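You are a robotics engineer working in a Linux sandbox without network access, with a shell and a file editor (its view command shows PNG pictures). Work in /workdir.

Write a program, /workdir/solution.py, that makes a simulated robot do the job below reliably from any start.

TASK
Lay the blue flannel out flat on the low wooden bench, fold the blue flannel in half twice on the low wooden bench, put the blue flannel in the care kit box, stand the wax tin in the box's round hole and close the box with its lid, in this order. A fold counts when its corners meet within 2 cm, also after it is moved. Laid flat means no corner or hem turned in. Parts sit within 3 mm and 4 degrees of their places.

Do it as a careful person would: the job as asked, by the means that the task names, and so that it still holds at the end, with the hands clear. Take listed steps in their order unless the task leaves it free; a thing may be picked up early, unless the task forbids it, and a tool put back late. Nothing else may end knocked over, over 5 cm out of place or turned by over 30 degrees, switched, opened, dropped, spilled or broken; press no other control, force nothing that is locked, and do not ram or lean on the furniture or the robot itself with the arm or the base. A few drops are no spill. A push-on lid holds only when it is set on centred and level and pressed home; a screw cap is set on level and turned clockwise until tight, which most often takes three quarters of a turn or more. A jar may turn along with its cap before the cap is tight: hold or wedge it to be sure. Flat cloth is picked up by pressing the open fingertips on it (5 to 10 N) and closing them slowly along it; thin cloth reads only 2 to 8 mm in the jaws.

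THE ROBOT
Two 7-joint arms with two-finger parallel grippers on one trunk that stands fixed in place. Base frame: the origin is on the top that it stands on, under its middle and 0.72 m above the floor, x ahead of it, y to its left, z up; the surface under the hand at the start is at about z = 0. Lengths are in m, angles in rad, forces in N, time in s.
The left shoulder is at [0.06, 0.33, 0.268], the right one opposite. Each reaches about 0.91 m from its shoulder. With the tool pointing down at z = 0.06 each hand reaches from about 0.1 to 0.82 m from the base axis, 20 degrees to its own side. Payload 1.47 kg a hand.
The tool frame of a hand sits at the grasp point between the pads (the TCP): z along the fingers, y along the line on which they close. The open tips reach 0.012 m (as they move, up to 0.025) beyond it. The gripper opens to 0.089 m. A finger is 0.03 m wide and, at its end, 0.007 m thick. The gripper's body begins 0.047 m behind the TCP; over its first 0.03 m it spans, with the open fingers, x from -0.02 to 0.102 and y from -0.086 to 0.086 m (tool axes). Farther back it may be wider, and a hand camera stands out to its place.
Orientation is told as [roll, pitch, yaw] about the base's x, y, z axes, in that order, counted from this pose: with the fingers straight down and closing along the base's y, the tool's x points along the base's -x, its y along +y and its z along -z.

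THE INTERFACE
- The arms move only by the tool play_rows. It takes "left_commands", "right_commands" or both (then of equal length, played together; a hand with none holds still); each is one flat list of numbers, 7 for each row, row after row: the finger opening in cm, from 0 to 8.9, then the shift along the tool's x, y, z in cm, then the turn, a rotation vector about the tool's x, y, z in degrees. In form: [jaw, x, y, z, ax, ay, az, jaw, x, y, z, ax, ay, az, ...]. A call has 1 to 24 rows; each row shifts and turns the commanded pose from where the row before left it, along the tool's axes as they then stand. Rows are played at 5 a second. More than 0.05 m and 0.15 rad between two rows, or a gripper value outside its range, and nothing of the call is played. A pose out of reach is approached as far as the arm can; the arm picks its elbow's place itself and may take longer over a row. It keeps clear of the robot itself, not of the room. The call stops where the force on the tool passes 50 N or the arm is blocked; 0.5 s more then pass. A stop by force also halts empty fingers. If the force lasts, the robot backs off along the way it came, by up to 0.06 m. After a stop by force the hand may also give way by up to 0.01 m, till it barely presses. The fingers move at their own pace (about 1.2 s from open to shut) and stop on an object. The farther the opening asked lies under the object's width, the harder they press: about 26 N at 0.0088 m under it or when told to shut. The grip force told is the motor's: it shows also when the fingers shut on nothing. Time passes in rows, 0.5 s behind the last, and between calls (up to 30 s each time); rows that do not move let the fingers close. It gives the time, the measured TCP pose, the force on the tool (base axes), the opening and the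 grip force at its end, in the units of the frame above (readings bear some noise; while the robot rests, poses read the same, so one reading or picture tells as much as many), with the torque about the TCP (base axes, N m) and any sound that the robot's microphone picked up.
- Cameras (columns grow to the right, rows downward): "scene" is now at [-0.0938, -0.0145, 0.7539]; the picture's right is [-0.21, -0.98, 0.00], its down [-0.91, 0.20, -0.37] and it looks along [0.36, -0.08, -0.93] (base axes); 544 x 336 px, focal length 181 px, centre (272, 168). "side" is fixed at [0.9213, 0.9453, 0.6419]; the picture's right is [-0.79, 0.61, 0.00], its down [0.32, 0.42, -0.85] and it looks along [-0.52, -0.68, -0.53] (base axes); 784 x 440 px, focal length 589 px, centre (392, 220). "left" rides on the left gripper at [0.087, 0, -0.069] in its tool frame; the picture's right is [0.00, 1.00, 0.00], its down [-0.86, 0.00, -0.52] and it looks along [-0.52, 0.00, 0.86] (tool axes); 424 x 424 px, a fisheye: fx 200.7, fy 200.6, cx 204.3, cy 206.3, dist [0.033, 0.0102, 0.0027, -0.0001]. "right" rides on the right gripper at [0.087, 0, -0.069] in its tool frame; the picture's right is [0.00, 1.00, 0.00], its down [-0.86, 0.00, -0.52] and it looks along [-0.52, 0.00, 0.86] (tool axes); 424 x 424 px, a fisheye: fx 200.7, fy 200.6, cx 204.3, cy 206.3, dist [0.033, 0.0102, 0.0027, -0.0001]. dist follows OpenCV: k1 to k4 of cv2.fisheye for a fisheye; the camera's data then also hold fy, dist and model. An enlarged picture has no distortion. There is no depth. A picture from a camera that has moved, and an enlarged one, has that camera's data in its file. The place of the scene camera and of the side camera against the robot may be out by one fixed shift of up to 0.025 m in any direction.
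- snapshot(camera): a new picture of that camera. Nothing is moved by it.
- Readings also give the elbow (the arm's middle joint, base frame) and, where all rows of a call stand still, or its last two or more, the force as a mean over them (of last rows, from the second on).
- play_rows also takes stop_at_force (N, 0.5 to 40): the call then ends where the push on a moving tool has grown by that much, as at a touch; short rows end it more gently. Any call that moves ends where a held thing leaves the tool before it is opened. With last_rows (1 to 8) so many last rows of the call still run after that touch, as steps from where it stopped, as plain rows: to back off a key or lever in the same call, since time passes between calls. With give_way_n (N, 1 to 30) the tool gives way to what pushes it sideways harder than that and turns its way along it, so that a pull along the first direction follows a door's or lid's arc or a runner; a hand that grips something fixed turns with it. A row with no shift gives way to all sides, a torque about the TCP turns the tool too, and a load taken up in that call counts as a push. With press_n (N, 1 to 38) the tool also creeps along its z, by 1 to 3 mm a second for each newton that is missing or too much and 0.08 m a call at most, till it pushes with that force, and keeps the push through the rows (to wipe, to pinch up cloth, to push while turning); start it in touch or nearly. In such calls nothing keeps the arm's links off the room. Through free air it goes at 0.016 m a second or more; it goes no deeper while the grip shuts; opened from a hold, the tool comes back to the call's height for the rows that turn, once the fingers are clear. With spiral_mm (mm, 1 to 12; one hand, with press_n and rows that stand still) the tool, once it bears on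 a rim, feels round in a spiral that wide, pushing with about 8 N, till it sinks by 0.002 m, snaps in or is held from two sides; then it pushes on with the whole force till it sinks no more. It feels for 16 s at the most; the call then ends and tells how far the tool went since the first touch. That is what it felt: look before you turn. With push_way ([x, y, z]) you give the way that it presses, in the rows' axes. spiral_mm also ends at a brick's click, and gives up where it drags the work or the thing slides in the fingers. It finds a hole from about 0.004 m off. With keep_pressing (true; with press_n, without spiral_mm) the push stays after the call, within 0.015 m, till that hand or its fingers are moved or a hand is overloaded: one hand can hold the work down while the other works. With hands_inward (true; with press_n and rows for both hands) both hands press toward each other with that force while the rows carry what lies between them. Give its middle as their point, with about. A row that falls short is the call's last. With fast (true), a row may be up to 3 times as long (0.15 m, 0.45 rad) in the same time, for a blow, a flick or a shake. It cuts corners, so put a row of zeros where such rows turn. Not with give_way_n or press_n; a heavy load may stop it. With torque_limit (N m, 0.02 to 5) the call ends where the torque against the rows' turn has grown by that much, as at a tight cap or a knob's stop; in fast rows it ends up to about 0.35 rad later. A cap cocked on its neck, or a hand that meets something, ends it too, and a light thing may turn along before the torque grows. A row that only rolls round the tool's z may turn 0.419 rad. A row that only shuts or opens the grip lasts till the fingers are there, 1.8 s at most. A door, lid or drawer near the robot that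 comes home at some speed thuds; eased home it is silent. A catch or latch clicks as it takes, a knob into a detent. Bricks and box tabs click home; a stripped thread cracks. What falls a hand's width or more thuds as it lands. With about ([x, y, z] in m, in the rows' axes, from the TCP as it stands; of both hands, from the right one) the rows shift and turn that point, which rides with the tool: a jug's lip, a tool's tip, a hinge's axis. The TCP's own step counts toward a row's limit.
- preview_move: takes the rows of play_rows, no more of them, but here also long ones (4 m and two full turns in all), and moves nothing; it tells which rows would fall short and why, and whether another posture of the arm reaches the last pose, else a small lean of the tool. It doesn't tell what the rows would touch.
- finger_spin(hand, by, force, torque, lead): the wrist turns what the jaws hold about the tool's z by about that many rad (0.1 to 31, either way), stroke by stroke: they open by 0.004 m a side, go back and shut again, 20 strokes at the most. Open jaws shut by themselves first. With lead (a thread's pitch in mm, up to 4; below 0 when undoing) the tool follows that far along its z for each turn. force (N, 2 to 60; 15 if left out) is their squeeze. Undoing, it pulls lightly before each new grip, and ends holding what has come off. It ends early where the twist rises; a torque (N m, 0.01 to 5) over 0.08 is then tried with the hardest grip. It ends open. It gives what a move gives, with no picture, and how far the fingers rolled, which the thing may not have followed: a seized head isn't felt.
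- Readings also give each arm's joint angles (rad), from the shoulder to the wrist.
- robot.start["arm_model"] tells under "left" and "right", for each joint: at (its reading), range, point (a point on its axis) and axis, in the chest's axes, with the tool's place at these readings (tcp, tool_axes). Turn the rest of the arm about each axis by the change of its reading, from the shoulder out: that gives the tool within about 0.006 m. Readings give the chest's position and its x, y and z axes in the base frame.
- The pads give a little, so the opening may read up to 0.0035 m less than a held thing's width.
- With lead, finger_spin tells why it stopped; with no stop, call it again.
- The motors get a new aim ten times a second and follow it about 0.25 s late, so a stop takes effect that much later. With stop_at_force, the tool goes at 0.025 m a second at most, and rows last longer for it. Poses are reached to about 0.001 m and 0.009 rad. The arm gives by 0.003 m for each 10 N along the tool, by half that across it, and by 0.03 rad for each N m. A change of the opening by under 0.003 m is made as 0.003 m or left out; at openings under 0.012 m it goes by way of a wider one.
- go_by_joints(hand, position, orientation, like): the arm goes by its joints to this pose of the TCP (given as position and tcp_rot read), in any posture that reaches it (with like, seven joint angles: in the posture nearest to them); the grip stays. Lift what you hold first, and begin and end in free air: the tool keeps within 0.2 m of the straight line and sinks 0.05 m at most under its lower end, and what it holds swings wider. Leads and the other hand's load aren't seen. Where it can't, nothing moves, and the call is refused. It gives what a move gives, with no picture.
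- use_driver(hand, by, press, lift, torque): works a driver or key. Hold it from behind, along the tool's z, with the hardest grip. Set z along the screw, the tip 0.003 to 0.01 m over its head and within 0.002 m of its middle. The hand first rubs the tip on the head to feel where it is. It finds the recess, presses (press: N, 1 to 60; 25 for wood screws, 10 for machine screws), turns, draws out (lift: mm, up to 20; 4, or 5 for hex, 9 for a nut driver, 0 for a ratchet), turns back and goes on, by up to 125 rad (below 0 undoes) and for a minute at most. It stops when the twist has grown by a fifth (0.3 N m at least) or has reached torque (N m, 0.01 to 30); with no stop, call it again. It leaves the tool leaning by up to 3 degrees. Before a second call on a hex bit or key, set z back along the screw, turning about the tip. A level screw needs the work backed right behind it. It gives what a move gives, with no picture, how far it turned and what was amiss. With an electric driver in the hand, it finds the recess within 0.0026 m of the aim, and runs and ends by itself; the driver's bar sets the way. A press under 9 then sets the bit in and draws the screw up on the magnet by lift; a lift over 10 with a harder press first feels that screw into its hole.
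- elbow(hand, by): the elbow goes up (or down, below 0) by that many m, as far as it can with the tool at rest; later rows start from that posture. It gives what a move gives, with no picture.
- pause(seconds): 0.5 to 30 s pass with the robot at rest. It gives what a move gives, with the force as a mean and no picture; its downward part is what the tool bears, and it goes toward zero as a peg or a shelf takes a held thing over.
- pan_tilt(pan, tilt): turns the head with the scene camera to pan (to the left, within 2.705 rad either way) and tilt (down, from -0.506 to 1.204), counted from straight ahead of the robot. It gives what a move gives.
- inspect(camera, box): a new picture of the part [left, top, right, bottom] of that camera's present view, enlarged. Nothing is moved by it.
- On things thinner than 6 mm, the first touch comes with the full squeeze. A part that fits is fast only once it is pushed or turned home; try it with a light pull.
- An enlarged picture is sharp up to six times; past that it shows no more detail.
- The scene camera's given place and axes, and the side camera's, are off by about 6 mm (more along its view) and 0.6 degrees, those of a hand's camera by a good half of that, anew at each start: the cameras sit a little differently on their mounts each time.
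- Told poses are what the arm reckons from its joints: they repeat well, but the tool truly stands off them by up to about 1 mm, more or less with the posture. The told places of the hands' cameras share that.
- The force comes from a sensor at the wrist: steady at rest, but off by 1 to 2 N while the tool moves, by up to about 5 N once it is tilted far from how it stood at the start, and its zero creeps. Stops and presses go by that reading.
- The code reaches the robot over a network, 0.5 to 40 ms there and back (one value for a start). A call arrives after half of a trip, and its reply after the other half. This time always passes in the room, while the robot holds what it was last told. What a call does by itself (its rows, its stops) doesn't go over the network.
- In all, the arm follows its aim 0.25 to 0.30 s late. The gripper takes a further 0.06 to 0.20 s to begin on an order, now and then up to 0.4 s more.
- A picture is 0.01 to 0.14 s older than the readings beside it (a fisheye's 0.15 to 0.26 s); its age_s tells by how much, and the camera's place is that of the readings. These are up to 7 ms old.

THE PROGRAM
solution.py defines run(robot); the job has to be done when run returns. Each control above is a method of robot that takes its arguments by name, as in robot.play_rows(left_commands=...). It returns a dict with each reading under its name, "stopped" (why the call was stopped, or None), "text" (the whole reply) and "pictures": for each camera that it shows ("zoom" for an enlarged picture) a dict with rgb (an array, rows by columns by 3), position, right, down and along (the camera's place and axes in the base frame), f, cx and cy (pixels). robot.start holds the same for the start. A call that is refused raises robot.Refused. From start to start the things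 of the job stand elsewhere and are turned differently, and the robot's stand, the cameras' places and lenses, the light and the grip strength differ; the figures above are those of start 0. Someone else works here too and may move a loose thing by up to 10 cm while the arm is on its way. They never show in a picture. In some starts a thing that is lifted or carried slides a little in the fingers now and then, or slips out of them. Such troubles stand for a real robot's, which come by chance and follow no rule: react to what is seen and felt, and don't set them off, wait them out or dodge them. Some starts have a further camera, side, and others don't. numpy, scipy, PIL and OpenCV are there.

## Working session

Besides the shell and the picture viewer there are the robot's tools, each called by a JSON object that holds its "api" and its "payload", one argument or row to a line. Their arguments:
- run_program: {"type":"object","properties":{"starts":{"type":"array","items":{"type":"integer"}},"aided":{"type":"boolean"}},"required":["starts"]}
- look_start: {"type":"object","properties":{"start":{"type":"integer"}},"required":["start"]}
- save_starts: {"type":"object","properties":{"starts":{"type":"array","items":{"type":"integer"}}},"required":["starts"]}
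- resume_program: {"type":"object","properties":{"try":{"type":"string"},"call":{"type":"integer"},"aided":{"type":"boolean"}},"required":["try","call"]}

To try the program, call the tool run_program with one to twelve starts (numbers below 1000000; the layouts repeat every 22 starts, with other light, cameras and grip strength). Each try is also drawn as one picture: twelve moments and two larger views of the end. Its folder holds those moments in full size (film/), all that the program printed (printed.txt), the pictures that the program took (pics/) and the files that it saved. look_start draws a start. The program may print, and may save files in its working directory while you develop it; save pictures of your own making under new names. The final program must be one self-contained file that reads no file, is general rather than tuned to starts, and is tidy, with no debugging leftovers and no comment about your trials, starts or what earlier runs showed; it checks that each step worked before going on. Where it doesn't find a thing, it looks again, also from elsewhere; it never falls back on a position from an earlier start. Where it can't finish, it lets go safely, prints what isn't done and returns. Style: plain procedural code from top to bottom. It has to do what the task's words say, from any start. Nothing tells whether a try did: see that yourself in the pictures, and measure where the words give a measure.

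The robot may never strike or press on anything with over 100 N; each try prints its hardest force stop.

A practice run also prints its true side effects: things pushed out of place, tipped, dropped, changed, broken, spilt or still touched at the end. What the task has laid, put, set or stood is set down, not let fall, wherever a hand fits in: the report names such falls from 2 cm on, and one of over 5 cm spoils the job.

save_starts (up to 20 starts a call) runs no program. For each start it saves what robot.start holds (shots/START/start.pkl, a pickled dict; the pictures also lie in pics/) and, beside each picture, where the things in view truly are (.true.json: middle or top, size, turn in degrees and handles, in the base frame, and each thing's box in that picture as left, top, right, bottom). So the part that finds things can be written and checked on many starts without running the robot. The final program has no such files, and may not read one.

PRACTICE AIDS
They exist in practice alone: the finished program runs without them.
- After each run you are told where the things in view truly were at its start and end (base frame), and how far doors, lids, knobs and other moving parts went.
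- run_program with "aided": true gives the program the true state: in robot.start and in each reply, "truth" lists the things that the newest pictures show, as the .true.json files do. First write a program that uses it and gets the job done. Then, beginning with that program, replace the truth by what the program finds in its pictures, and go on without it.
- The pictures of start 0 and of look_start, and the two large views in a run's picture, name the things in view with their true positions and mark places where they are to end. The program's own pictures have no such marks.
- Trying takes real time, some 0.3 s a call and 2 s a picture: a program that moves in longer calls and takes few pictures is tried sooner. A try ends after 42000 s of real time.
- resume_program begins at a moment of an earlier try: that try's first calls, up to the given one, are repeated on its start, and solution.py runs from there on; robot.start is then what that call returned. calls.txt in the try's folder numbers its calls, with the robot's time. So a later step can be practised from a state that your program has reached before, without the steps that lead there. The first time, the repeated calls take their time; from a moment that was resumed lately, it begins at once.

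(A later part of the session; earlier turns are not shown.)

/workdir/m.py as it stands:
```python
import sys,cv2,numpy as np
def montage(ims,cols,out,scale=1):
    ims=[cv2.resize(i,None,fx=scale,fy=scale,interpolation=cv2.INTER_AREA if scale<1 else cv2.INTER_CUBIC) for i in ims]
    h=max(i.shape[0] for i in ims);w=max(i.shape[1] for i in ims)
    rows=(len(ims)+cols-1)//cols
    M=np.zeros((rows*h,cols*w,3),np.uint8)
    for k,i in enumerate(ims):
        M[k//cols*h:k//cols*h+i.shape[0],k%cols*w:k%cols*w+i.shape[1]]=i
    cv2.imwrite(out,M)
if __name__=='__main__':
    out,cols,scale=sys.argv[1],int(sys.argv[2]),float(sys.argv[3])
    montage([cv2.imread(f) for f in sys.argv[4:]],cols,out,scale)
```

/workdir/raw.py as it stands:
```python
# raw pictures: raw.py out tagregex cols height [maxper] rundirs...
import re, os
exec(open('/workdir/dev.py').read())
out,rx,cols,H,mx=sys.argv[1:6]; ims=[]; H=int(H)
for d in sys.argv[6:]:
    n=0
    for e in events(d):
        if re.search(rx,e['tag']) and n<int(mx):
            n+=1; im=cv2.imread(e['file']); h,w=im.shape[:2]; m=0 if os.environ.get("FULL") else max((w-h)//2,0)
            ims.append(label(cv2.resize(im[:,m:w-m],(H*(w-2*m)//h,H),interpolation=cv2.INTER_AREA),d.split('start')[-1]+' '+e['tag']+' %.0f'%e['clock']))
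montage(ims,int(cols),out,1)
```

```bash
cd /workdir && ls runs | awk -F_ '{print $1}' | uniq -c | tr '\n' ' '; ls runs/020*; cat src/l1.py src/l3.py | cut -c1-220; for d in runs/0{09,1?,2[0-7]}_*; do echo "$d: $(grep -a -h "STAT" -A3 $d/log.txt 2>/dev/null | tr '\n' ' ' | cut -c1-260)"; done | head -50
```

```text
      1 003       4 004       1 005      12 006      12 007      12 008       1 009       1 010       1 011       1 012       1 013       1 014       1 015       1 016       1 017       1 018       1 019       1 020       1 021       1 022       1 023       1 024       1 025       1 026       1 027      12 028 calls.txt
events.pkl
film
film.png
log.txt
moves.txt
pics
printed.txt
solution.py

def free_hands():
    for hand in HANDS:
        if JAW[hand] == 0 and holds(hand):
            move({hand: changed(measured(hand), z=0.008)}, step=0.02, stop_at_force=6)
    let_go(HANDS, 0.05)

def run(robot):
    ROBOT.update(robot.start, robot=robot)
    JAW.update({h: width(h) for h in HANDS})
    MOUNT.update(left=np.array([0.0007, 0, -0.0018, 0.0017, 0.0031, -0.0021]), right=np.array([-0.0024, -0.002, -0.0096, -0.0003, 0.004, -0.002]))
    AT.update(box=np.array([0.686, 0.254, np.pi / 4, RIM, 0, 0]), lid=np.array([0.208, -0.213, np.pi / 4, LID_TOP, 0, 0]), tin=np.array([0.12, -0.018, 0, TIN_TOP, 0, 0]), flannel=np.array([0.429, 0.087]))
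    V.update({"f1press": 7, "f2press": 7, "bias1": 0.0057, "bias2": 0.0025, "crease in": 0.004, "hem in": 0.001, "open2": 0.045, "lean2": 0.22, "inside": 0.035, "lean3": 0.07, "end": 0.045, "press3": 8})
    SIDECAM["side"] = {k: np.array(v) for k, v in {'position': [1.352, 0.3699, 0.5947], 'right': [-0.126, 0.992, 0.0], 'down': [0.4617, 0.0586, -0.8851], 'along': [-0.8781, -0.1115, -0.4654], 'f': 604.4, 'cx': 392.0, 'cy
    if type(robot).__name__ == "Mock": SIDECAM.clear()
    if type(robot).__name__ == "Mock": robot.cloth = rectangle(AT["flannel"], 0.72, (0.295, 0.295)); robot.box[:2] = AT["box"][:2]
    try:
        view = see_closely(0.39, "flat"); log(corners_of(view))
        way = fold_first(corners_of(view))
        view = see_closely(0.33, "fold1"); cloth_stat("fold1"); log(corners_of(view), way)
        way = fold_second(view, way)
        view = see_closely(0.25, "fold2"); cloth_stat("fold2"); log(corners_of(view), way)
        into_box(view, way)
        see_closely(0.27, "boxed"); cloth_stat("boxed")
    except Trouble as e:
        STAT.append(str(e)[:100]); log(traceback.format_exc())
        free_hands()
    print(*STAT, "real", round(time.time() - T0))

def free_hands():
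    for hand in HANDS:
        if JAW[hand] == 0 and holds(hand):
            move({hand: changed(measured(hand), z=0.008)}, step=0.02, stop_at_force=6)
    let_go(HANDS, 0.05)

def run(robot):
    ROBOT.update(robot.start, robot=robot)
    JAW.update({h: width(h) for h in HANDS})
    MOUNT.update(left=np.array([0.0007, 0, -0.0018, 0.0017, 0.0031, -0.0021]), right=np.array([-0.0024, -0.002, -0.0096, -0.0003, 0.004, -0.002]))
    AT.update(box=np.array([0.686, 0.254, np.pi / 4, RIM, 0, 0]), lid=np.array([0.208, -0.213, np.pi / 4, LID_TOP, 0, 0]), tin=np.array([0.12, -0.018, 0, TIN_TOP, 0, 0]), flannel=np.array([0.429, 0.087]))
    V.update({"f1press": 7, "f2press": 7, "bias1": 0.0057, "bias2": 0.0025, "crease in": 0.004, "hem in": 0.001, "open2": 0.045, "lean2": 0.22, "inside": 0.035, "lean3": 0.07, "end": 0.045, "press3": 8})
    SIDECAM["side"] = {k: np.array(v) for k, v in {'position': [1.352, 0.3699, 0.5947], 'right': [-0.126, 0.992, 0.0], 'down': [0.4617, 0.0586, -0.8851], 'along': [-0.8781, -0.1115, -0.4654], 'f': 604.4, 'cx': 392.0, 'cy
    if type(robot).__name__ == "Mock": SIDECAM.clear()
    if type(robot).__name__ == "Mock": robot.cloth = rectangle(AT["flannel"], 0.72, (0.295, 0.295)); robot.box[:2] = AT["box"][:2]
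    try:
        first = np.array([-0.3315, 0.9434]); way = np.array([-0.9414, -0.3374]); AT["flannel"] = np.array([0.39, 0.08])
        V.update({"inside": 0.042, "mode": "scoop", "shift": 0.0, "hang3": 0.14, "end": 0.055, "iron": 0.01, "pat in": 0.012, "pat yaw": 0, "before": True, "pats": ((0, -0.05), (1, -0.05)),
                  "lay": ((0.19, 0.17, 0), (0.125, 0.135, 0), (0.03, 0.03, 0), (0, 0.015, 0))})
        V.update(XVAR)
        if type(robot).__name__ == "Mock": robot.cloth = rectangle(AT["flannel"], 0.33, (0.148, 0.148))
        view = see_closely(0.25, "fold2")
        if V["before"]:
            flatten(view, (way, first), 0.0)
            view = see_closely(0.25, "flattened"); cloth_stat("flattened")
        ways = into_box(view, way, first)
        view = see_closely(0.27, "boxed"); cloth_stat("boxed")
        flatten(view, ways, FLOOR)
        view = see_closely(0.27, "done"); cloth_stat("done")
    except Trouble as e:
        STAT.append(str(e)[:100]); log(traceback.format_exc())
        free_hands()
    print(*STAT, "real", round(time.time() - T0))
runs/009_start18: 
runs/010_start18: 
runs/011_start18: 
runs/012_start18: 
runs/013_start18: 
runs/014_start18: 
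runs/015_start18: 
runs/016_start18: 
runs/017_start18: 
runs/018_start18: 
runs/019_start18: 
runs/020_start18: 
runs/021_start18: 
runs/022_start18: 
runs/023_start18: 
runs/024_start18: 
runs/025_start18: 
runs/026_start18: 
runs/027_start18: 
```

```bash
cd /workdir && for d in runs/0{09,1?,2[0-7]}_*; do echo "$d: $(tr '\n' ' ' < $d/printed.txt | cut -c1-330)"; grep -h "V.update" $d/solution.py | tail -n +2 | cut -c1-260; done; for d in runs/008_*; do echo "$d: $(tr '\n' ' ' < $d/printed.txt | cut -c1-500)"; done | head -12
```

```text
runs/010_start18: l2.8/r2.8 fold1[  5   9 292 296 298 302] o0.52 z14  l4.0/r2.5 fold2[ 9 25 44 50 68 73] o0.30 z29  l4.0 boxed[13 32 39 48 71 80] o0.29 z34  real 937 
runs/011_start18: fold1[  5   9 292 296 298 302] o0.52 z14  bared[  5   9 288 291 293 297] o0.51 z12  l3.7/r5.9 fold2[ 5 12 13 16 18 18] o0.27 z23  l4.0 boxed[ 4 13 17 27 38 42] o0.27 z34  real 952 
        V.update({"stroke at": 0.02, "stroke": 0.014, "hem in": -0.001, "lean2": 0.25, "inside": 0.042})
runs/012_start18: l3.7 boxed[ 4  8 12 28 32 34] o0.25 z37  real 650 
        V.update({"inside": 0.042, "mode": "scoop", "shift": 0.0, "hang3": 0.14, "end": 0.055, "iron": 0.02,
        V.update({})
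runs/013_start18: l3.7 boxed[10 20 20 22 24 26] o0.26 z35  real 286 
        V.update({"inside": 0.042, "mode": "scoop", "shift": 0.0, "hang3": 0.14, "end": 0.055, "iron": 0.02,
        V.update({"shift":0.03})
runs/014_start18: l4.0 boxed[ 9 13 13 17 26 28] o0.24 z45  real 249 
        V.update({"inside": 0.042, "mode": "scoop", "shift": 0.0, "hang3": 0.14, "end": 0.055, "iron": 0.02,
        V.update({"mode":"diamond","inside":0.045,"hang3":0.19,"end":0.075,"lay":((0.26,0.235,0),(0.175,0.185,0),(0.03,0.03,0),(0,0.015,0))})
runs/015_start18: l2.5 boxed[ 69 123 131 163 197 226] o0.30 z64  real 352 
        V.update({"inside": 0.042, "mode": "scoop", "shift": 0.0, "hang3": 0.14, "end": 0.055, "iron": 0.02,
        V.update({"mode":"flute"})
runs/016_start18: flattened[ 6 11 13 16 18 18] o0.27 z17  l3.7 boxed[10 13 17 17 19 19] o0.25 z32  done[ 9 12 17 18 19 19] o0.26 z32  real 557 
        V.update({"inside": 0.042, "mode": "scoop", "shift": 0.0, "hang3": 0.14, "end": 0.055, "iron": 0.01, "pat in": 0.012, "pat yaw": 0, "before": True, "pats": ((0, -0.05), (1, -0.05)),
        V.update({"shift":0.03,"end":0.04,"lay":((0.175,0.17,0),(0.125,0.135,0),(0.03,0.03,0),(0,0.015,0))})
runs/017_start18: l4.3 boxed[11 11 51 53 56 58] o0.29 z36  done[10 12 50 52 56 58] o0.29 z36  real 377 
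        V.update({"inside": 0.042, "mode": "scoop", "shift": 0.0, "hang3": 0.14, "end": 0.055, "iron": 0.01, "pat in": 0.012, "pat yaw": 0, "before": True, "pats": ((0, -0.05), (1, -0.05)),
        V.update({"before":False,"mode":"diamond","inside":0.045,"hang3":0.19,"end":0.055,"lay":((0.25,0.225,0),(0.175,0.175,0),(0.03,0.03,0),(0,0.015,0))})
runs/018_start18: fold1[  5   9 292 296 298 302] o0.52 z14  l3.7/r2.8 fold2[ 5 21 49 54 64 69] o0.29 z29  real 297 
        V.update({"stroke at": 0.02, "stroke": 0, "hem in": -0.002, "lean2": 0.25, "inside": 0.042, "bias2": 0.0, "pull2": 0.04, "floor2": 0.003, "tip2": 0.7, "back": 0.004, "iron": 0.025, "rise": 0.006,
        V.update({})
            V.update(iron=0.02, rise=0.025)
runs/019_start18: fold1[  5   9 292 296 298 302] o0.52 z14  bared[  5   8 289 292 294 298] o0.51 z12  l4.0/r2.8 fold2[ 6 11 55 58 61 64] o0.30 z29  real 436 
        V.update({"stroke at": 0.02, "stroke": 0, "hem in": -0.002, "lean2": 0.25, "inside": 0.042, "bias2": 0.0, "pull2": 0.04, "floor2": 0.003, "tip2": 0.7, "back": 0.004, "iron": 0.025, "rise": 0.006,
        V.update({"stroke":0.014,"hem in":0.001})
            V.update(iron=0.02, rise=0.025)
runs/020_start18: fold1[  5   9 292 296 298 302] o0.52 z14  l3.7 r4.7 fold2[ 2  5  5 25 28 29] o0.27 z28  l9.9 boxed[  2 131 133 140 218 219] o0.39 z55  real 741 
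        V.update({"stroke at": 0.02, "stroke": 0, "hem in": -0.002, "lean2": 0.25, "inside": 0.042, "bias2": 0.0, "pull2": 0.04, "floor2": 0.003, "tip2": 0.7, "back": 0.004, "iron": 0.025, "rise": 0.006,
        V.update({"seq": 1, "again": (0.06, 0.075), "hem in": 0.004, "open2": 0.048})
        V.update({})
            V.update(iron=0.02, rise=0.025)
runs/021_start18: fold1[  5   9 292 296 298 302] o0.52 z14  l4.3 r4.3 fold2[ 4  9 13 24 26 34] o0.27 z24  l10.9 10.5 8.4 8.4 8.4 the left hand fell short real 920 
        V.update({"stroke at": 0.02, "stroke": 0, "hem in": -0.002, "lean2": 0.25, "inside": 0.042, "bias2": 0.0, "pull2": 0.04, "floor2": 0.003, "tip2": 0.7, "back": 0.004, "iron": 0.025, "rise": 0.006,
        V.update({"seq": 1, "again": (0.06, 0.075), "hem in": 0.004, "open2": 0.048})
        V.update({"open2": 0.066, "shift": 0.015, "inside": 0.052, "spies": (2, 4, 5, 6), "over": ((-0.2, 0.04, 0), (-0.135, 0.085, 0), (-0.07, 0.085, 0), (0.02, 0.05, 0), (0.062, 0.017, 0.2))})
        V.update({})
            V.update(iron=0.02, rise=0.025)
runs/022_start18: fold1[  5   9 292 296 298 302] o0.52 z14  l3.7 r4.7 fold2[ 7 10 11 11 14 16] o0.27 z20  l4.7 4.0 4.0 4.0 4.0 4.0 boxed[ 11  28  35 190 190 192] o0.27 z60  real 885 
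        V.update({"stroke at": 0.02, "stroke": 0, "hem in": -0.002, "lean2": 0.25, "inside": 0.042, "bias2": 0.0, "pull2": 0.04, "floor2": 0.003, "tip2": 0.7, "back": 0.004, "iron": 0.025, "rise": 0.006,
        V.update({"seq": 1, "again": (0.06, 0.075), "hem in": 0.004, "open2": 0.048})
        V.update({"open2": 0.066, "shift": 0.015, "inside": 0.052, "spies": (2, 4, 5, 6), "over": ((-0.2, 0.04, 0), (-0.135, 0.085, 0), (-0.07, 0.085, 0), (0.02, 0.05, 0), (0.062, 0.017, 0.2))})
        V.update({"open2": 0.041, "tip2": 0.35, "pull2": 0.0, "shift": 0.03, "inside": 0.042, "unroll": 0.045, "press4": 3, "again": (0.045, 0.06),
        V.update({})
            V.update(iron=0.02, rise=0.025)
runs/023_start18: fold1[  5   9 292 296 298 302] o0.52 z14  the hands have no room to fold real 19 
        V.update({"stroke at": 0.02, "stroke": 0, "hem in": -0.002, "lean2": 0.25, "inside": 0.042, "bias2": 0.0, "pull2": 0.04, "floor2": 0.003, "tip2": 0.7, "back": 0.004, "iron": 0.025, "rise": 0.006,
        V.update({"seq": 1, "again": (0.06, 0.075), "hem in": 0.004, "open2": 0.048})
        V.update({"open2": 0.066, "shift": 0.015, "inside": 0.052, "spies": (2, 4, 5, 6), "over": ((-0.2, 0.04, 0), (-0.135, 0.085, 0), (-0.07, 0.085, 0), (0.02, 0.05, 0), (0.062, 0.017, 0.2))})
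        V.update({"open2": 0.041, "tip2": 0.35, "pull2": 0.0, "shift": 0.03, "inside": 0.042, "unroll": 0.045, "press4": 3, "again": (0.045, 0.06),
        V.update({"tip2": 0.6, "pull2": 0.04, "shift": 0.015, "inside": 0.03,
        V.update({})
            V.update(iron=0.02, rise=0.025)
runs/024_start18: fold1[  5   9 292 296 298 302] o0.52 z14  l3.7 r4.3 fold2[ 4  4  8 18 20 21] o0.27 z27  l6.5 4.0 4.0 4.0 4.0 4.0 boxed[2 3 5 6 7 7] o0.26 z20  real 723 
        V.update({"stroke at": 0.02, "stroke": 0, "hem in": -0.002, "lean2": 0.25, "inside": 0.042, "bias2": 0.0, "pull2": 0.04, "floor2": 0.003, "tip2": 0.7, "back": 0.004, "iron": 0.025, "rise": 0.006,
        V.update({"seq": 1, "again": (0.06, 0.075), "hem in": 0.004, "open2": 0.048})
        V.update({"open2": 0.066, "shift": 0.015, "inside": 0.052, "spies": (2, 4, 5, 6), "over": ((-0.2, 0.04, 0), (-0.135, 0.085, 0), (-0.07, 0.085, 0), (0.02, 0.05, 0), (0.062, 0.017, 0.2))})
        V.update({"open2": 0.041, "tip2": 0.35, "pull2": 0.0, "shift": 0.03, "inside": 0.042, "unroll": 0.045, "press4": 3, "again": (0.045, 0.06),
        V.update({"tip2": 0.6, "pull2": 0.01, "shift": 0.015, "inside": 0.03,
        V.update({})
            V.update(iron=0.02, rise=0.025)
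runs/025_start18: fold1[  5   9 292 296 298 302] o0.52 z14  l3.7 r2.8 r3.1 r7.1 fold2[18 22 28 40 50 67] o0.29 z28  real 1017 
        V.update({"stroke at": 0.02, "stroke": 0, "hem in": -0.002, "lean2": 0.25, "inside": 0.042, "bias2": 0.0, "pull2": 0.04, "floor2": 0.003, "tip2": 0.7, "back": 0.004, "iron": 0.025, "rise": 0.006,
        V.update({"seq": 1, "again": (0.06, 0.075), "hem in": 0.004, "open2": 0.048})
        V.update({"open2": 0.066, "shift": 0.015, "inside": 0.052, "spies": (2, 4, 5, 6), "over": ((-0.2, 0.04, 0), (-0.135, 0.085, 0), (-0.07, 0.085, 0), (0.02, 0.05, 0), (0.062, 0.017, 0.2))})
        V.update({"open2": 0.041, "tip2": 0.35, "pull2": 0.0, "shift": 0.03, "inside": 0.042, "unroll": 0.045, "press4": 3, "again": (0.045, 0.06),
        V.update({"tip2": 0.6, "pull2": 0.01, "shift": 0.015, "inside": 0.03,
        V.update({"hem open": 0.036, "hem lean": 0.05, "lean2": 0.38, "hem in": 0.001})
        V.update({})
            V.update(iron=0.02, rise=0.025)
runs/026_start18: fold1[  5   9 292 296 298 302] o0.52 z14  l2.8 r2.5 fold2[ 29  69  72  98 123 152] o0.36 z26  real 593 
        V.update({"stroke at": 0.02, "stroke": 0, "hem in": -0.002, "lean2": 0.25, "inside": 0.042, "bias2": 0.0, "pull2": 0.04, "floor2": 0.003, "tip2": 0.7, "back": 0.004, "iron": 0.025, "rise": 0.006,
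        V.update({"seq": 1, "again": (0.06, 0.075), "hem in": 0.004, "open2": 0.048})
        V.update({"open2": 0.066, "shift": 0.015, "inside": 0.052, "spies": (2, 4, 5, 6), "over": ((-0.2, 0.04, 0), (-0.135, 0.085, 0), (-0.07, 0.085, 0), (0.02, 0.05, 0), (0.062, 0.017, 0.2))})
        V.update({"open2": 0.041, "tip2": 0.35, "pull2": 0.0, "shift": 0.03, "inside": 0.042, "unroll": 0.045, "press4": 3, "again": (0.045, 0.06),
        V.update({"tip2": 0.6, "pull2": 0.01, "shift": 0.015, "inside": 0.03,
        V.update({"hem open": 0.036, "hem lean": 0.05, "lean2": 0.38, "hem in": 0.001})
        V.update({"hem open":0.039,"hem lean":0.25,"lean2":0.25,"hem in":0.004,"bias2":0.005,"tip2":0.45,"again":[]})
            V.update(iron=0.02, rise=0.025)
runs/027_start18: fold1[  5   9 292 296 298 302] o0.52 z14  l4.7/r9.9 fold2[ 2  5  7 19 20 21] o0.26 z26  l2.5 2.5 2.5 2.5 2.5 2.5 boxed[ 4  7 17 18 18 18] o0.28 z32  real 756 
        V.update({"stroke at": 0.02, "stroke": 0, "hem in": -0.002, "lean2": 0.25, "inside": 0.042, "bias2": 0.0, "pull2": 0.04, "floor2": 0.003, "tip2": 0.7, "back": 0.004, "iron": 0.025, "rise": 0.006,
        V.update({"seq": 1, "again": (0.06, 0.075), "hem in": 0.004, "open2": 0.048})
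        V.update({"open2": 0.066, "shift": 0.015, "inside": 0.052, "spies": (2, 4, 5, 6), "over": ((-0.2, 0.04, 0), (-0.135, 0.085, 0), (-0.07, 0.085, 0), (0.02, 0.05, 0), (0.062, 0.017, 0.2))})
        V.update({"open2": 0.041, "tip2": 0.35, "pull2": 0.0, "shift": 0.03, "inside": 0.042, "unroll": 0.045, "press4": 3, "again": (0.045, 0.06),
        V.update({"tip2": 0.6, "pull2": 0.01, "shift": 0.015, "inside": 0.03,
        V.update({"hem open": 0.036, "hem lean": 0.05, "lean2": 0.38, "hem in": 0.001})
        V.update({"hem open": 0.08, "open2": 0.08, "hem lean": 0.25, "lean2": 0.25, "hem in": 0.004, "bias2": 0.0, "tip2": 0.55, "arch": 0.028, "arch rows": 7, "lead": 2, "clamp": 0.016, "hang2": 0.13})
        V.update({})
            V.update(iron=0.02, rise=0.025)
runs/008_start0: 10 0.006 1.5 True 1 0.136 0.05 0.05 3 0 pair23 l3.2 r2.6 span260 flat[242 277 279 292 369 400] o0.83 z29  pair10h l2.9 r2.9 span284 flat[221 231 291 294 364 375] o0.88 z13  pair23h r2.9 l2.9 span276 flat[195 230 277 294 344 367] o0.82 z18  pair21 l2.9 r1.9 span228 flat[ 75 139 171 205 274 349] o0.36 z44  not flat tin touch7.8 spiral4.8 tin off 4.9 lid touch11.5 spiral1.9 lid off 3.1 z47.4 real 2752 
runs/008_start14: 2 -0.004 1.5 True 0 0.136 0.05 0.05 3 0 draw pair23 l2.7 pair23 l4.2 r1.1 r2.7 span236 flat[253 273 287 295 376 406] o0.89 z29  pair10h r2.7 l2.7 span284 flat[280 290 291 295 404 413] o0.98 z12  smooth[290 295 296 296 411 421] o0.99 z7  l2.7/r2.7 fold1[  7   9 289 293 297 301] o0.51 z13  l3.0 fold2[35 57 67 70 71 93] o0.28 z31  l4.2 boxed[ 35  44  66  74  95 124] o0.32 z49  could not measure the tin lid touch-0.1 lid off 0.6 z48.0 real 2899 
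runs/008_start15: 3 0.0 1.5 False 1 0.136 0.06 0.05 3 1 draw pair23 l3.7 pair23 l2.8 r0.0 r2.8 span252 flat[229 283 286 294 380 391] o0.86 z33  pair10h l2.8 r2.8 span284 flat[269 275 291 298 399 404] o0.93 z16  smooth[272 280 287 288 372 423] o0.86 z19  pair23h r2.8 l2.8 span276 flat[249 255 291 297 376 398] o0.89 z14  smooth[252 260 295 295 376 404] o0.88 z13  pair23h l2.8 r2.8 the left hand fell short flat[248 251 292 295 377 393] o0.89 z15  smooth[231 257 282 287 362 387] o0.82 z21  not flat stopped in row 5 (
runs/008_start16: 4 0.006 0.7 True 1 0.136 0.05 0.05 0 0 pair23 l3.9 r0.9 r2.7 span228 flat[ 55 100 155 233 251 315] o0.39 z45  pair12 l0.9 l0.0 l1.2 the left hand caught no corner flat[ 54 104 158 232 241 281] o0.38 z36  pair12 l2.4 r4.8 span228 flat[ 43 134 177 224 226 269] o0.39 z49  pair10 l3.6 r2.1 span228 flat[ 89 162 199 214 268 354] o0.54 z30  not flat could not measure the tin lid touch2.6 spiral-4.5 lid off 7.0 z49.4 real 2611 
runs/008_start17: 5 -0.004 0.7 False 1 0.136 0.06 0.05 0 1 pair23 l2.6 r1.3 r2.3 span252 flat[201 268 273 284 335 388] o0.80 z33  pair10h r3.3 l2.0 span284 flat[161 263 273 290 321 365] o0.74 z30  pair10 l3.3 r2.6 span260 flat[127 254 260 262 288 366] o0.71 z26  pair10 l3.3 r2.6 span244 flat[ 92 138 196 241 282 325] o0.56 z23  not flat could not measure the tin lid touch0.3 lid off 0.9 z49.4 real 3002 
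runs/008_start18: 6 0.0 1.5 True 0 0.136 0.05 0.05 3 0 pair23 l3.1 r0.0 r2.8 span252 flat[232 274 280 290 376 385] o0.84 z29  pair10h r2.8 l2.5 span284 flat[283 287 289 293 400 414] o0.95 z14  smooth[293 295 295 296 412 422] o1.00 z7  l2.8/r2.8 fold1[  5   8 291 295 298 302] o0.51 z13  l3.1 fold2[10 23 25 30 47 51] o0.27 z39  l3.1 boxed[ 8 20 22 25 42 46] o0.27 z43  stopped in row 2 (left hand): the force on the tool changed by as much as was asked; the commanded p a hand was stopped on its way: the left hand fel
runs/008_start19: 7 0.006 1.5 False 0 0.136 0.06 0.05 3 1 pair23 l2.7 r2.3 span260 flat[207 262 271 284 350 371] o0.80 z43  pair10h r2.3 l2.3 span276 flat[211 245 288 296 340 398] o0.84 z20  pair23h l2.1 r2.7 span292 flat[161 225 276 294 300 379] o0.80 z20  pair10h l2.7 r2.7 span276 flat[214 229 285 293 362 366] o0.80 z27  not flat could not measure the tin a hand was stopped on its way: the left hand fell short real 2527 
runs/008_start20: 8 -0.004 0.7 True 0 0.136 0.05 0.05 0 0 draw pair23 l2.5 pair23 l2.8 r0.0 r2.8 span236 flat[206 269 273 275 333 387] o0.83 z34  pair23h r2.5 l2.8 span260 flat[223 281 287 289 360 402] o0.87 z20  pair10h r2.5 l2.5 span284 flat[261 266 267 282 369 390] o0.88 z20  smooth[268 273 293 295 387 411] o0.95 z19  pair23h r2.5 l2.8 span228 flat[233 254 262 290 356 379] o0.84 z17  not flat tin touch0.2 tin off 0.6 lid touch1.0 lid off 1.4 z49.4 real 2705 
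runs/008_start21: 9 0.0 0.7 False 1 0.136 0.06 0.05 0 1 pair23 l2.4 r2.4 span276 flat[ 75 119 127 217 247 343] o0.33 z31  pair30 r2.4 l2.9 span228 flat[ 97 104 157 179 254 282] o0.35 z37  pair21 r1.9 a hand was stopped on its way: the left hand fell short a hand was stopped on its way: stopped in row 2 (left hand): the force on the tool passed its limit  a hand was stopped on its way: stopped in row 2 (right hand): the force on the tool passed its limit a hand was stopped on its way: stopped in row 2 (left hand):
runs/008_start6: 0 0.0 0.7 True 0 0.136 0.05 0.05 0 0 draw pair23 l3.2 pair23 l2.7 r2.5 span244 flat[248 255 269 282 371 373] o0.80 z33  pair10h r2.7 l0.0 l11.2 l3.5 span284 flat[186 265 293 297 351 386] o0.83 z19  pair23h l3.2 r2.5 span276 flat[158 247 286 296 310 388] o0.79 z20  pair21 l3.2 r1.5 r3.5 span228 flat[214 227 256 257 317 354] o0.73 z35  not flat a hand was stopped on its way: stopped in row 5 (left hand): the held thing left the tool; the comma lid touch-0.4 lid off 1.3 z47.8 real 3183 
runs/008_start7: 11 -0.004 1.5 False 1 0.136 0.06 0.05 3 1 pair23 l2.6 r2.3 span260 flat[274 279 284 294 394 405] o0.90 z25  smooth[292 292 292 293 402 424] o0.95 z10  l3.3/r2.6 fold1[  8   9 290 296 298 305] o0.50 z13  l11.6 fold2[ 17 100 109 112 126 141] o0.31 z40  l3.3 boxed[  9  25 128 130 136 139] o0.30 z45  could not measure the tin the fingers missed real 1916 
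runs/008_start9: 1 0.006 0.7 False 0 0.136 0.06 0.05 0 1 pair23 l3.2 r0.0 r2.9 span244 flat[271 275 277 293 390 398] o0.90 z26  a hand was stopped on its way: the left hand fell short a hand was stopped on its way: the left hand fell short lid touch6.7 spiral-0.3 lid off 8.2 z53.0 real 1493 
```

```bash
cd /workdir && for r in 020 022 024 026 027; do echo == $r; grep -a "true" runs/${r}_start18/log.txt | cut -c1-190 | head -7; done; grep -n "def fold_second" -A28 runs/024_start18/solution.py | cut -c1-230; python3 raw.py /tmp/a.png "fold|ridge|arch|pinch" 5 220 5 runs/020_start18 runs/024_start18 runs/026_start18 runs/027_start18
```

```text
== 020
[ 231.6     6] fold1 true [[0.279, -0.033, 0.001], [0.559, 0.062, 0.007], [0.563, 0.069, 0.002], [0.281, -0.028, 0.001]] 0.52 0.014
[ 244.9    88] f2 first true [[0.276, -0.02, 0.002], [0.553, 0.073, 0.006], [0.558, 0.078, 0.003], [0.279, -0.018, 0.001]] 0.018 0.49
[ 252.3   188] f2 pinched true [[0.299, -0.029, 0.002], [0.533, 0.047, 0.006], [0.546, 0.055, 0.001], [0.3, -0.027, 0.001]] 0.019 0.46
[ 256.2   289] f2 top true [[0.239, -0.048, 0.027], [0.266, -0.045, 0.041], [0.25, -0.044, 0.022], [0.246, -0.044, 0.023]] 0.174 0.07
[ 259.8   391] f2 landed true [[0.316, -0.023, 0.004], [0.341, -0.02, 0.001], [0.313, -0.02, 0.001], [0.312, -0.02, 0.003]] 0.029 0.26
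[ 268.9   451] fold2 true [[0.316, -0.024, 0.004], [0.341, -0.022, 0.001], [0.313, -0.021, 0.001], [0.312, -0.021, 0.003]] 0.27 0.028
[ 280.3   550] scooped true [[0.316, -0.021, 0.004], [0.34, -0.02, 0.001], [0.312, -0.018, 0.001], [0.311, -0.018, 0.003]] 0.027 0.23
== 022
[ 231.6     6] fold1 true [[0.279, -0.033, 0.001], [0.559, 0.062, 0.007], [0.563, 0.069, 0.002], [0.281, -0.028, 0.001]] 0.52 0.014
[ 244.9   103] f2 first true [[0.276, -0.019, 0.003], [0.552, 0.075, 0.006], [0.557, 0.08, 0.003], [0.279, -0.018, 0.001]] 0.02 0.49
[ 252.0   224] f2 pinched true [[0.294, -0.027, 0.002], [0.539, 0.056, 0.006], [0.546, 0.061, 0.002], [0.294, -0.024, 0.001]] 0.022 0.45
[ 255.9   328] f2 top true [[0.58, 0.081, 0.016], [0.603, 0.081, 0.031], [0.594, 0.081, 0.013], [0.59, 0.082, 0.014]] 0.169 0.07
[ 261.2   477] f2 landed true [[0.477, 0.033, 0.001], [0.475, 0.03, 0.01], [0.486, 0.037, 0.004], [0.484, 0.042, 0.002]] 0.028 0.25
[ 272.5   556] fold2 true [[0.48, 0.035, 0.001], [0.479, 0.032, 0.01], [0.49, 0.039, 0.005], [0.487, 0.044, 0.002]] 0.27 0.02
[ 283.1   648] scooped true [[0.481, 0.042, 0.008], [0.453, 0.024, 0.031], [0.466, 0.043, 0.026], [0.465, 0.048, 0.002]] 0.036 0.24
== 024
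[ 231.6     7] fold1 true [[0.279, -0.033, 0.001], [0.559, 0.062, 0.007], [0.563, 0.069, 0.002], [0.281, -0.028, 0.001]] 0.52 0.014
[ 244.9   104] f2 first true [[0.276, -0.02, 0.003], [0.552, 0.076, 0.006], [0.557, 0.081, 0.003], [0.279, -0.019, 0.001]] 0.019 0.49
[ 252.3   217] f2 pinched true [[0.297, -0.029, 0.003], [0.538, 0.056, 0.006], [0.546, 0.061, 0.002], [0.3, -0.027, 0.001]] 0.022 0.46
[ 256.2   297] f2 top true [[0.223, -0.045, 0.02], [0.249, -0.044, 0.034], [0.24, -0.044, 0.016], [0.236, -0.043, 0.018]] 0.172 0.07
[ 260.0   371] f2 landed true [[0.344, -0.01, 0.006], [0.361, -0.01, 0.001], [0.34, -0.007, 0.001], [0.341, -0.01, 0.004]] 0.028 0.26
[ 269.3   433] fold2 true [[0.344, -0.011, 0.006], [0.361, -0.01, 0.001], [0.34, -0.007, 0.001], [0.341, -0.01, 0.004]] 0.27 0.027
[ 279.9   500] scooped true [[0.348, -0.011, 0.007], [0.365, -0.01, 0.001], [0.343, -0.008, 0.001], [0.344, -0.01, 0.002]] 0.028 0.25
== 026
[ 231.6     8] fold1 true [[0.279, -0.033, 0.001], [0.559, 0.062, 0.007], [0.563, 0.069, 0.002], [0.281, -0.028, 0.001]] 0.52 0.014
[ 250.2   243] f2 first true [[0.277, -0.012, 0.002], [0.55, 0.083, 0.006], [0.555, 0.086, 0.002], [0.279, -0.012, 0.001]] 0.02 0.47
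[ 256.6   369] f2 pinched true [[0.297, -0.018, 0.003], [0.542, 0.065, 0.006], [0.549, 0.068, 0.003], [0.298, -0.018, 0.001]] 0.023 0.45
[ 260.5   446] f2 top true [[0.216, -0.033, 0.023], [0.242, -0.045, 0.021], [0.26, 0.013, 0.001], [0.217, 0.08, 0.001]] 0.167 0.11
[ 264.3   523] f2 landed true [[0.34, 0.009, 0.002], [0.356, -0.015, 0.001], [0.276, 0.041, 0.001], [0.27, 0.109, 0.011]] 0.025 0.35
[ 273.4   593] fold2 true [[0.34, 0.009, 0.002], [0.356, -0.015, 0.001], [0.276, 0.041, 0.001], [0.269, 0.109, 0.011]] 0.36 0.026
== 027
[ 231.6     7] fold1 true [[0.279, -0.033, 0.001], [0.559, 0.062, 0.007], [0.563, 0.069, 0.002], [0.281, -0.028, 0.001]] 0.52 0.014
[ 245.3   115] f2 arch true [[0.306, -0.026, 0.002], [0.535, 0.055, 0.006], [0.54, 0.059, 0.002], [0.308, -0.022, 0.001]] 0.037 0.43
[ 246.1   131] f2 pinched true [[0.302, -0.025, 0.002], [0.531, 0.057, 0.006], [0.536, 0.06, 0.003], [0.304, -0.021, 0.001]] 0.038 0.42
[ 249.9   207] f2 top true [[0.228, -0.05, 0.031], [0.282, -0.036, 0.043], [0.246, -0.047, 0.024], [0.239, -0.048, 0.029]] 0.178 0.08
[ 253.4   284] f2 landed true [[0.36, -0.008, 0.003], [0.379, -0.002, 0.001], [0.358, -0.003, 0.001], [0.359, -0.004, 0.003]] 0.037 0.24
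[ 262.5   364] fold2 true [[0.36, -0.008, 0.005], [0.378, -0.002, 0.001], [0.357, -0.003, 0.001], [0.358, -0.004, 0.003]] 0.26 0.026
[ 275.2   517] scooped true [[0.365, -0.012, 0.005], [0.376, -0.007, 0.001], [0.356, -0.008, 0.001], [0.357, -0.009, 0.003]] 0.027 0.25
1313:def fold_second(view, crease_way):
1314-    """Folds the doubled flannel. The hands lean outward, so that the pads' outer corners bear on the crease and on the lower hem."""
1315-    corners = corners_of(view)
1316-    crease, hem = (edge_toward(view, corners, sign * crease_way)[0] for sign in (1, -1))
1317-    middle = (crease + hem) / 2
1318-    ends = sorted([(crease, V["crease in"]), (hem, V["hem in"])], key=lambda end: -end[0][1])
1319-    across = unit(ends[0][0] - ends[1][0])
1320-    way = -left_of(across)
1321-    log("second", crease, hem, way)
1322-    grips = {hand: pose(edge - sign * (0.0132 + inset) * across - V["bias2"] * way, 0.0105, angle_of(-sign * across), V["open2"], V["lean2"] * sign * across)
1323-             for hand, (edge, inset), sign in zip(HANDS, ends, (1, -1))}
1324-    fold(grips, middle - V["pull2"] * way, way, V["floor2"], V["tip2"], "f2", HANDS[ends[1][0] is hem])
1325-    return way
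1326-
1327-
1328-def into_box(view, crease_way, first_way):
1329-    """Takes the folded flannel by its last crease and draws it over the box's near wall onto the felt."""
1330-    corners = corners_of(view)
1331-    crease, out = edge_toward(view, corners, crease_way)
1332-    aside = left_of(out) * -np.sign(left_of(out) @ first_way)
1333-    forward = heading(AT["box"][2])
1334-    point = crease + V["shift"] * aside
1335-    felt = AT["box"][:2] - 0.035 * left_of(forward) + V["shift"] * left_of(forward) * (left_of(out) @ aside)
1336-    grip = pose(point - (V["inside"] - 0.01) / 2 * out, 0.01, angle_of(out) + np.pi / 2, V["inside"] + 0.01, V["lean3"] * out)
1337-    held = changed(grip, xy=point - 0.02 * out, z=0.04, jaw=0, toward=(0, 0))
1338-    yaw = grip[3] + wrap(angle_of(forward) - angle_of(out))
1339-    over = [pose(felt + ahead * forward, z, yaw, 0, lean * forward) for ahead, z, lean in V["over"]]
1340-    path = best_turn("left", [grip, held] + [leaned("left", p) for p in over])
1341-    travel({"left": changed(path[0], z=0.1), "right": parked("right")})
```

View /tmp/a.png

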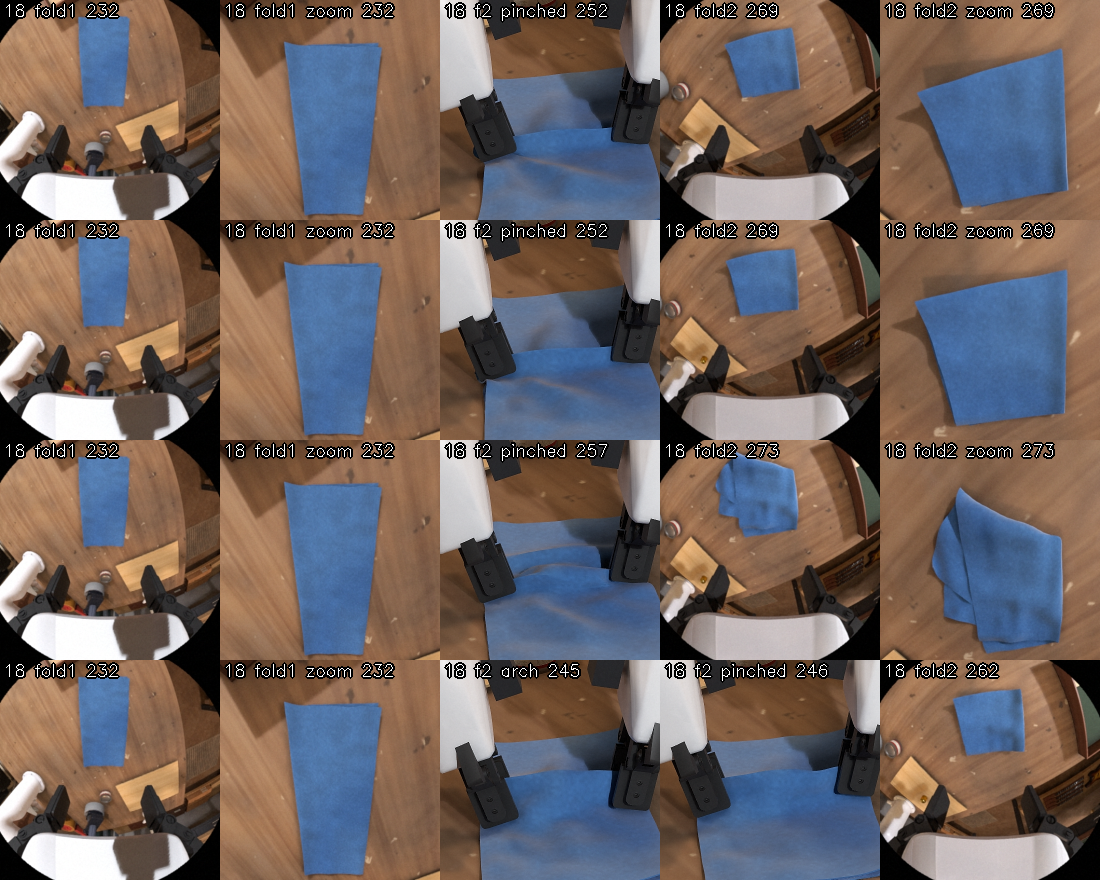

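```bash
cd /workdir && cat dev.py | head -60; for s in 3; do awk '/^\[ *(16[0-9]|1[7-9][0-9]|2[0-9][0-9])\./' runs/028_start$s/log.txt | grep -a "seen\|corners\|pair\|second\|drag end\|work place" | sed 's/array//g; s/np.float64//g; s/  */ /g' | cut -c1-420; done
```

```text
import glob,json,sys,pickle,os,time
from m import montage
for _f in ('head','vis','clothvis','motion','rigid','plan'):
    if os.path.exists(f'/workdir/src/{_f}.py'): exec(open(f'/workdir/src/{_f}.py').read())
np.set_printoptions(precision=4,suppress=True,linewidth=170)
def log(*a): print(*a)
def loadpic(f,camera=None):
    p=json.load(open(f.replace('.png','.json')))
    for k in('position','right','down','along'):p[k]=np.array(p[k])
    p['rgb']=cv2.imread(f)[...,::-1].copy()
    p['camera']=camera or f.split('_')[-1][:-4]
    return p
def load(i):
    s=pickle.load(open(f'/workdir/shots/{i}/start.pkl','rb'));th={}
    for f in glob.glob(f'/workdir/shots/{i}/pics/*.true.json'):
        for t in json.load(open(f))['things']: th[t['name']]=t
    for k,p in s['pictures'].items(): p['camera']=k
    return s,th
def events(d):
    ev=pickle.load(open(glob.glob(d+'/**/events.pkl',recursive=True)[0],'rb'))
    fs=[f for f in sorted(glob.glob(d+'/pics/*.png')) if not os.path.basename(f).startswith('000_')]
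    fs=fs[-len(ev):] if len(fs)>len(ev) else fs
    for e,f in zip(ev,fs): e['file']=f
    return ev
def evpic(e):
    MOUNT.update(e['mount']); return loadpic(e['file'],e['camera'])
def etruth(e,name):
    for t in e['truth'] or []:
        if t['name']==name: return t
def disp(im): return np.ascontiguousarray(np.clip(im,0,255).astype(np.uint8)[::-1,::-1,::-1])
def dpx(c,half,P,cell=0.001): return (int(round((c[1]+half-P[1])/cell-.5)),int(round((c[0]+half-P[0])/cell-.5)))
def label(im,t):
    im=np.ascontiguousarray(im); cv2.putText(im,t,(3,16),0,.55,(0,0,0),3); cv2.putText(im,t,(3,16),0,.55,(255,255,255),1); return im
[ 168.5 1259] seen None true [[0.371, 0.027, 0.001], [0.524, 0.266, 0.006], [0.411, 0.322, 0.001], [0.172, 0.17, 0.001]] 0.73 0.031
[ 179.1 1298] corners [('0', ([0.3708, 0.0252]), (0.0)), ('1', ([0.5252, 0.2675]), (2.4)), ('x', ([0.3893, 0.3651]), (3.2)), ('3', ([0.1729, 0.1623]), (9.1))]
[ 179.1 1298] drag end right [0.3901 0.3718] [0.4543 0.0074] 0.03456479359418682 0.10202344304846916
[ 179.1 1298] work place [0.48 0.08] [0.7071 0.7071] room 0.016914102976661488 arms 0.05285155456303192
[ 179.1 1298] pair 2.386915592344336 right {'left': {'point': ([0.4999, 0.2648]), 'hems': ([[-0.1422, -0.9898],
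[ 206.6 1530] corners [('x', ([0.3728, 0.329 ]), (4.0)), ('1', ([0.5225, 0.2728]), (7.6)), ('1', ([0.5295, 0.2639]), (8.0))]
[ 235.6 1645] seen None true [[0.475, -0.014, 0.001], [0.524, 0.265, 0.012], [0.399, 0.293, 0.001], [0.207, 0.089, 0.001]] 0.8 0.032
[ 246.3 1683] corners [('3', ([0.2054, 0.0882]), (0.0)), ('x', ([0.3727, 0.3298]), (2.5)), ('0', ([ 0.4741, -0.0153]), (3.2)), ('1', ([0.5288, 0.2662]), (5.2)), ('x', ([0.4817, 0.2776]), (8.9)), ('x', ([0.398 , 0.3096]), (10.2))]
[ 246.3 1683] work place [0.39 0.17] [0.7071 0.7071] room 0.016156942292120613 arms 0.04346334186982348
[ 246.3 1684] pair 2.4797100173590465 right {'left': {'point': ([0.3727, 0.3298]), 'hems': ([[-0.6718, -0.7407],
```

```bash
cd /workdir && python3 raw.py /tmp/a.png "^zoom" 8 150 8 runs/028_start2 runs/028_start3 runs/028_start8 runs/028_start9 runs/028_start7 runs/028_start1
```

```text
(no output)
```

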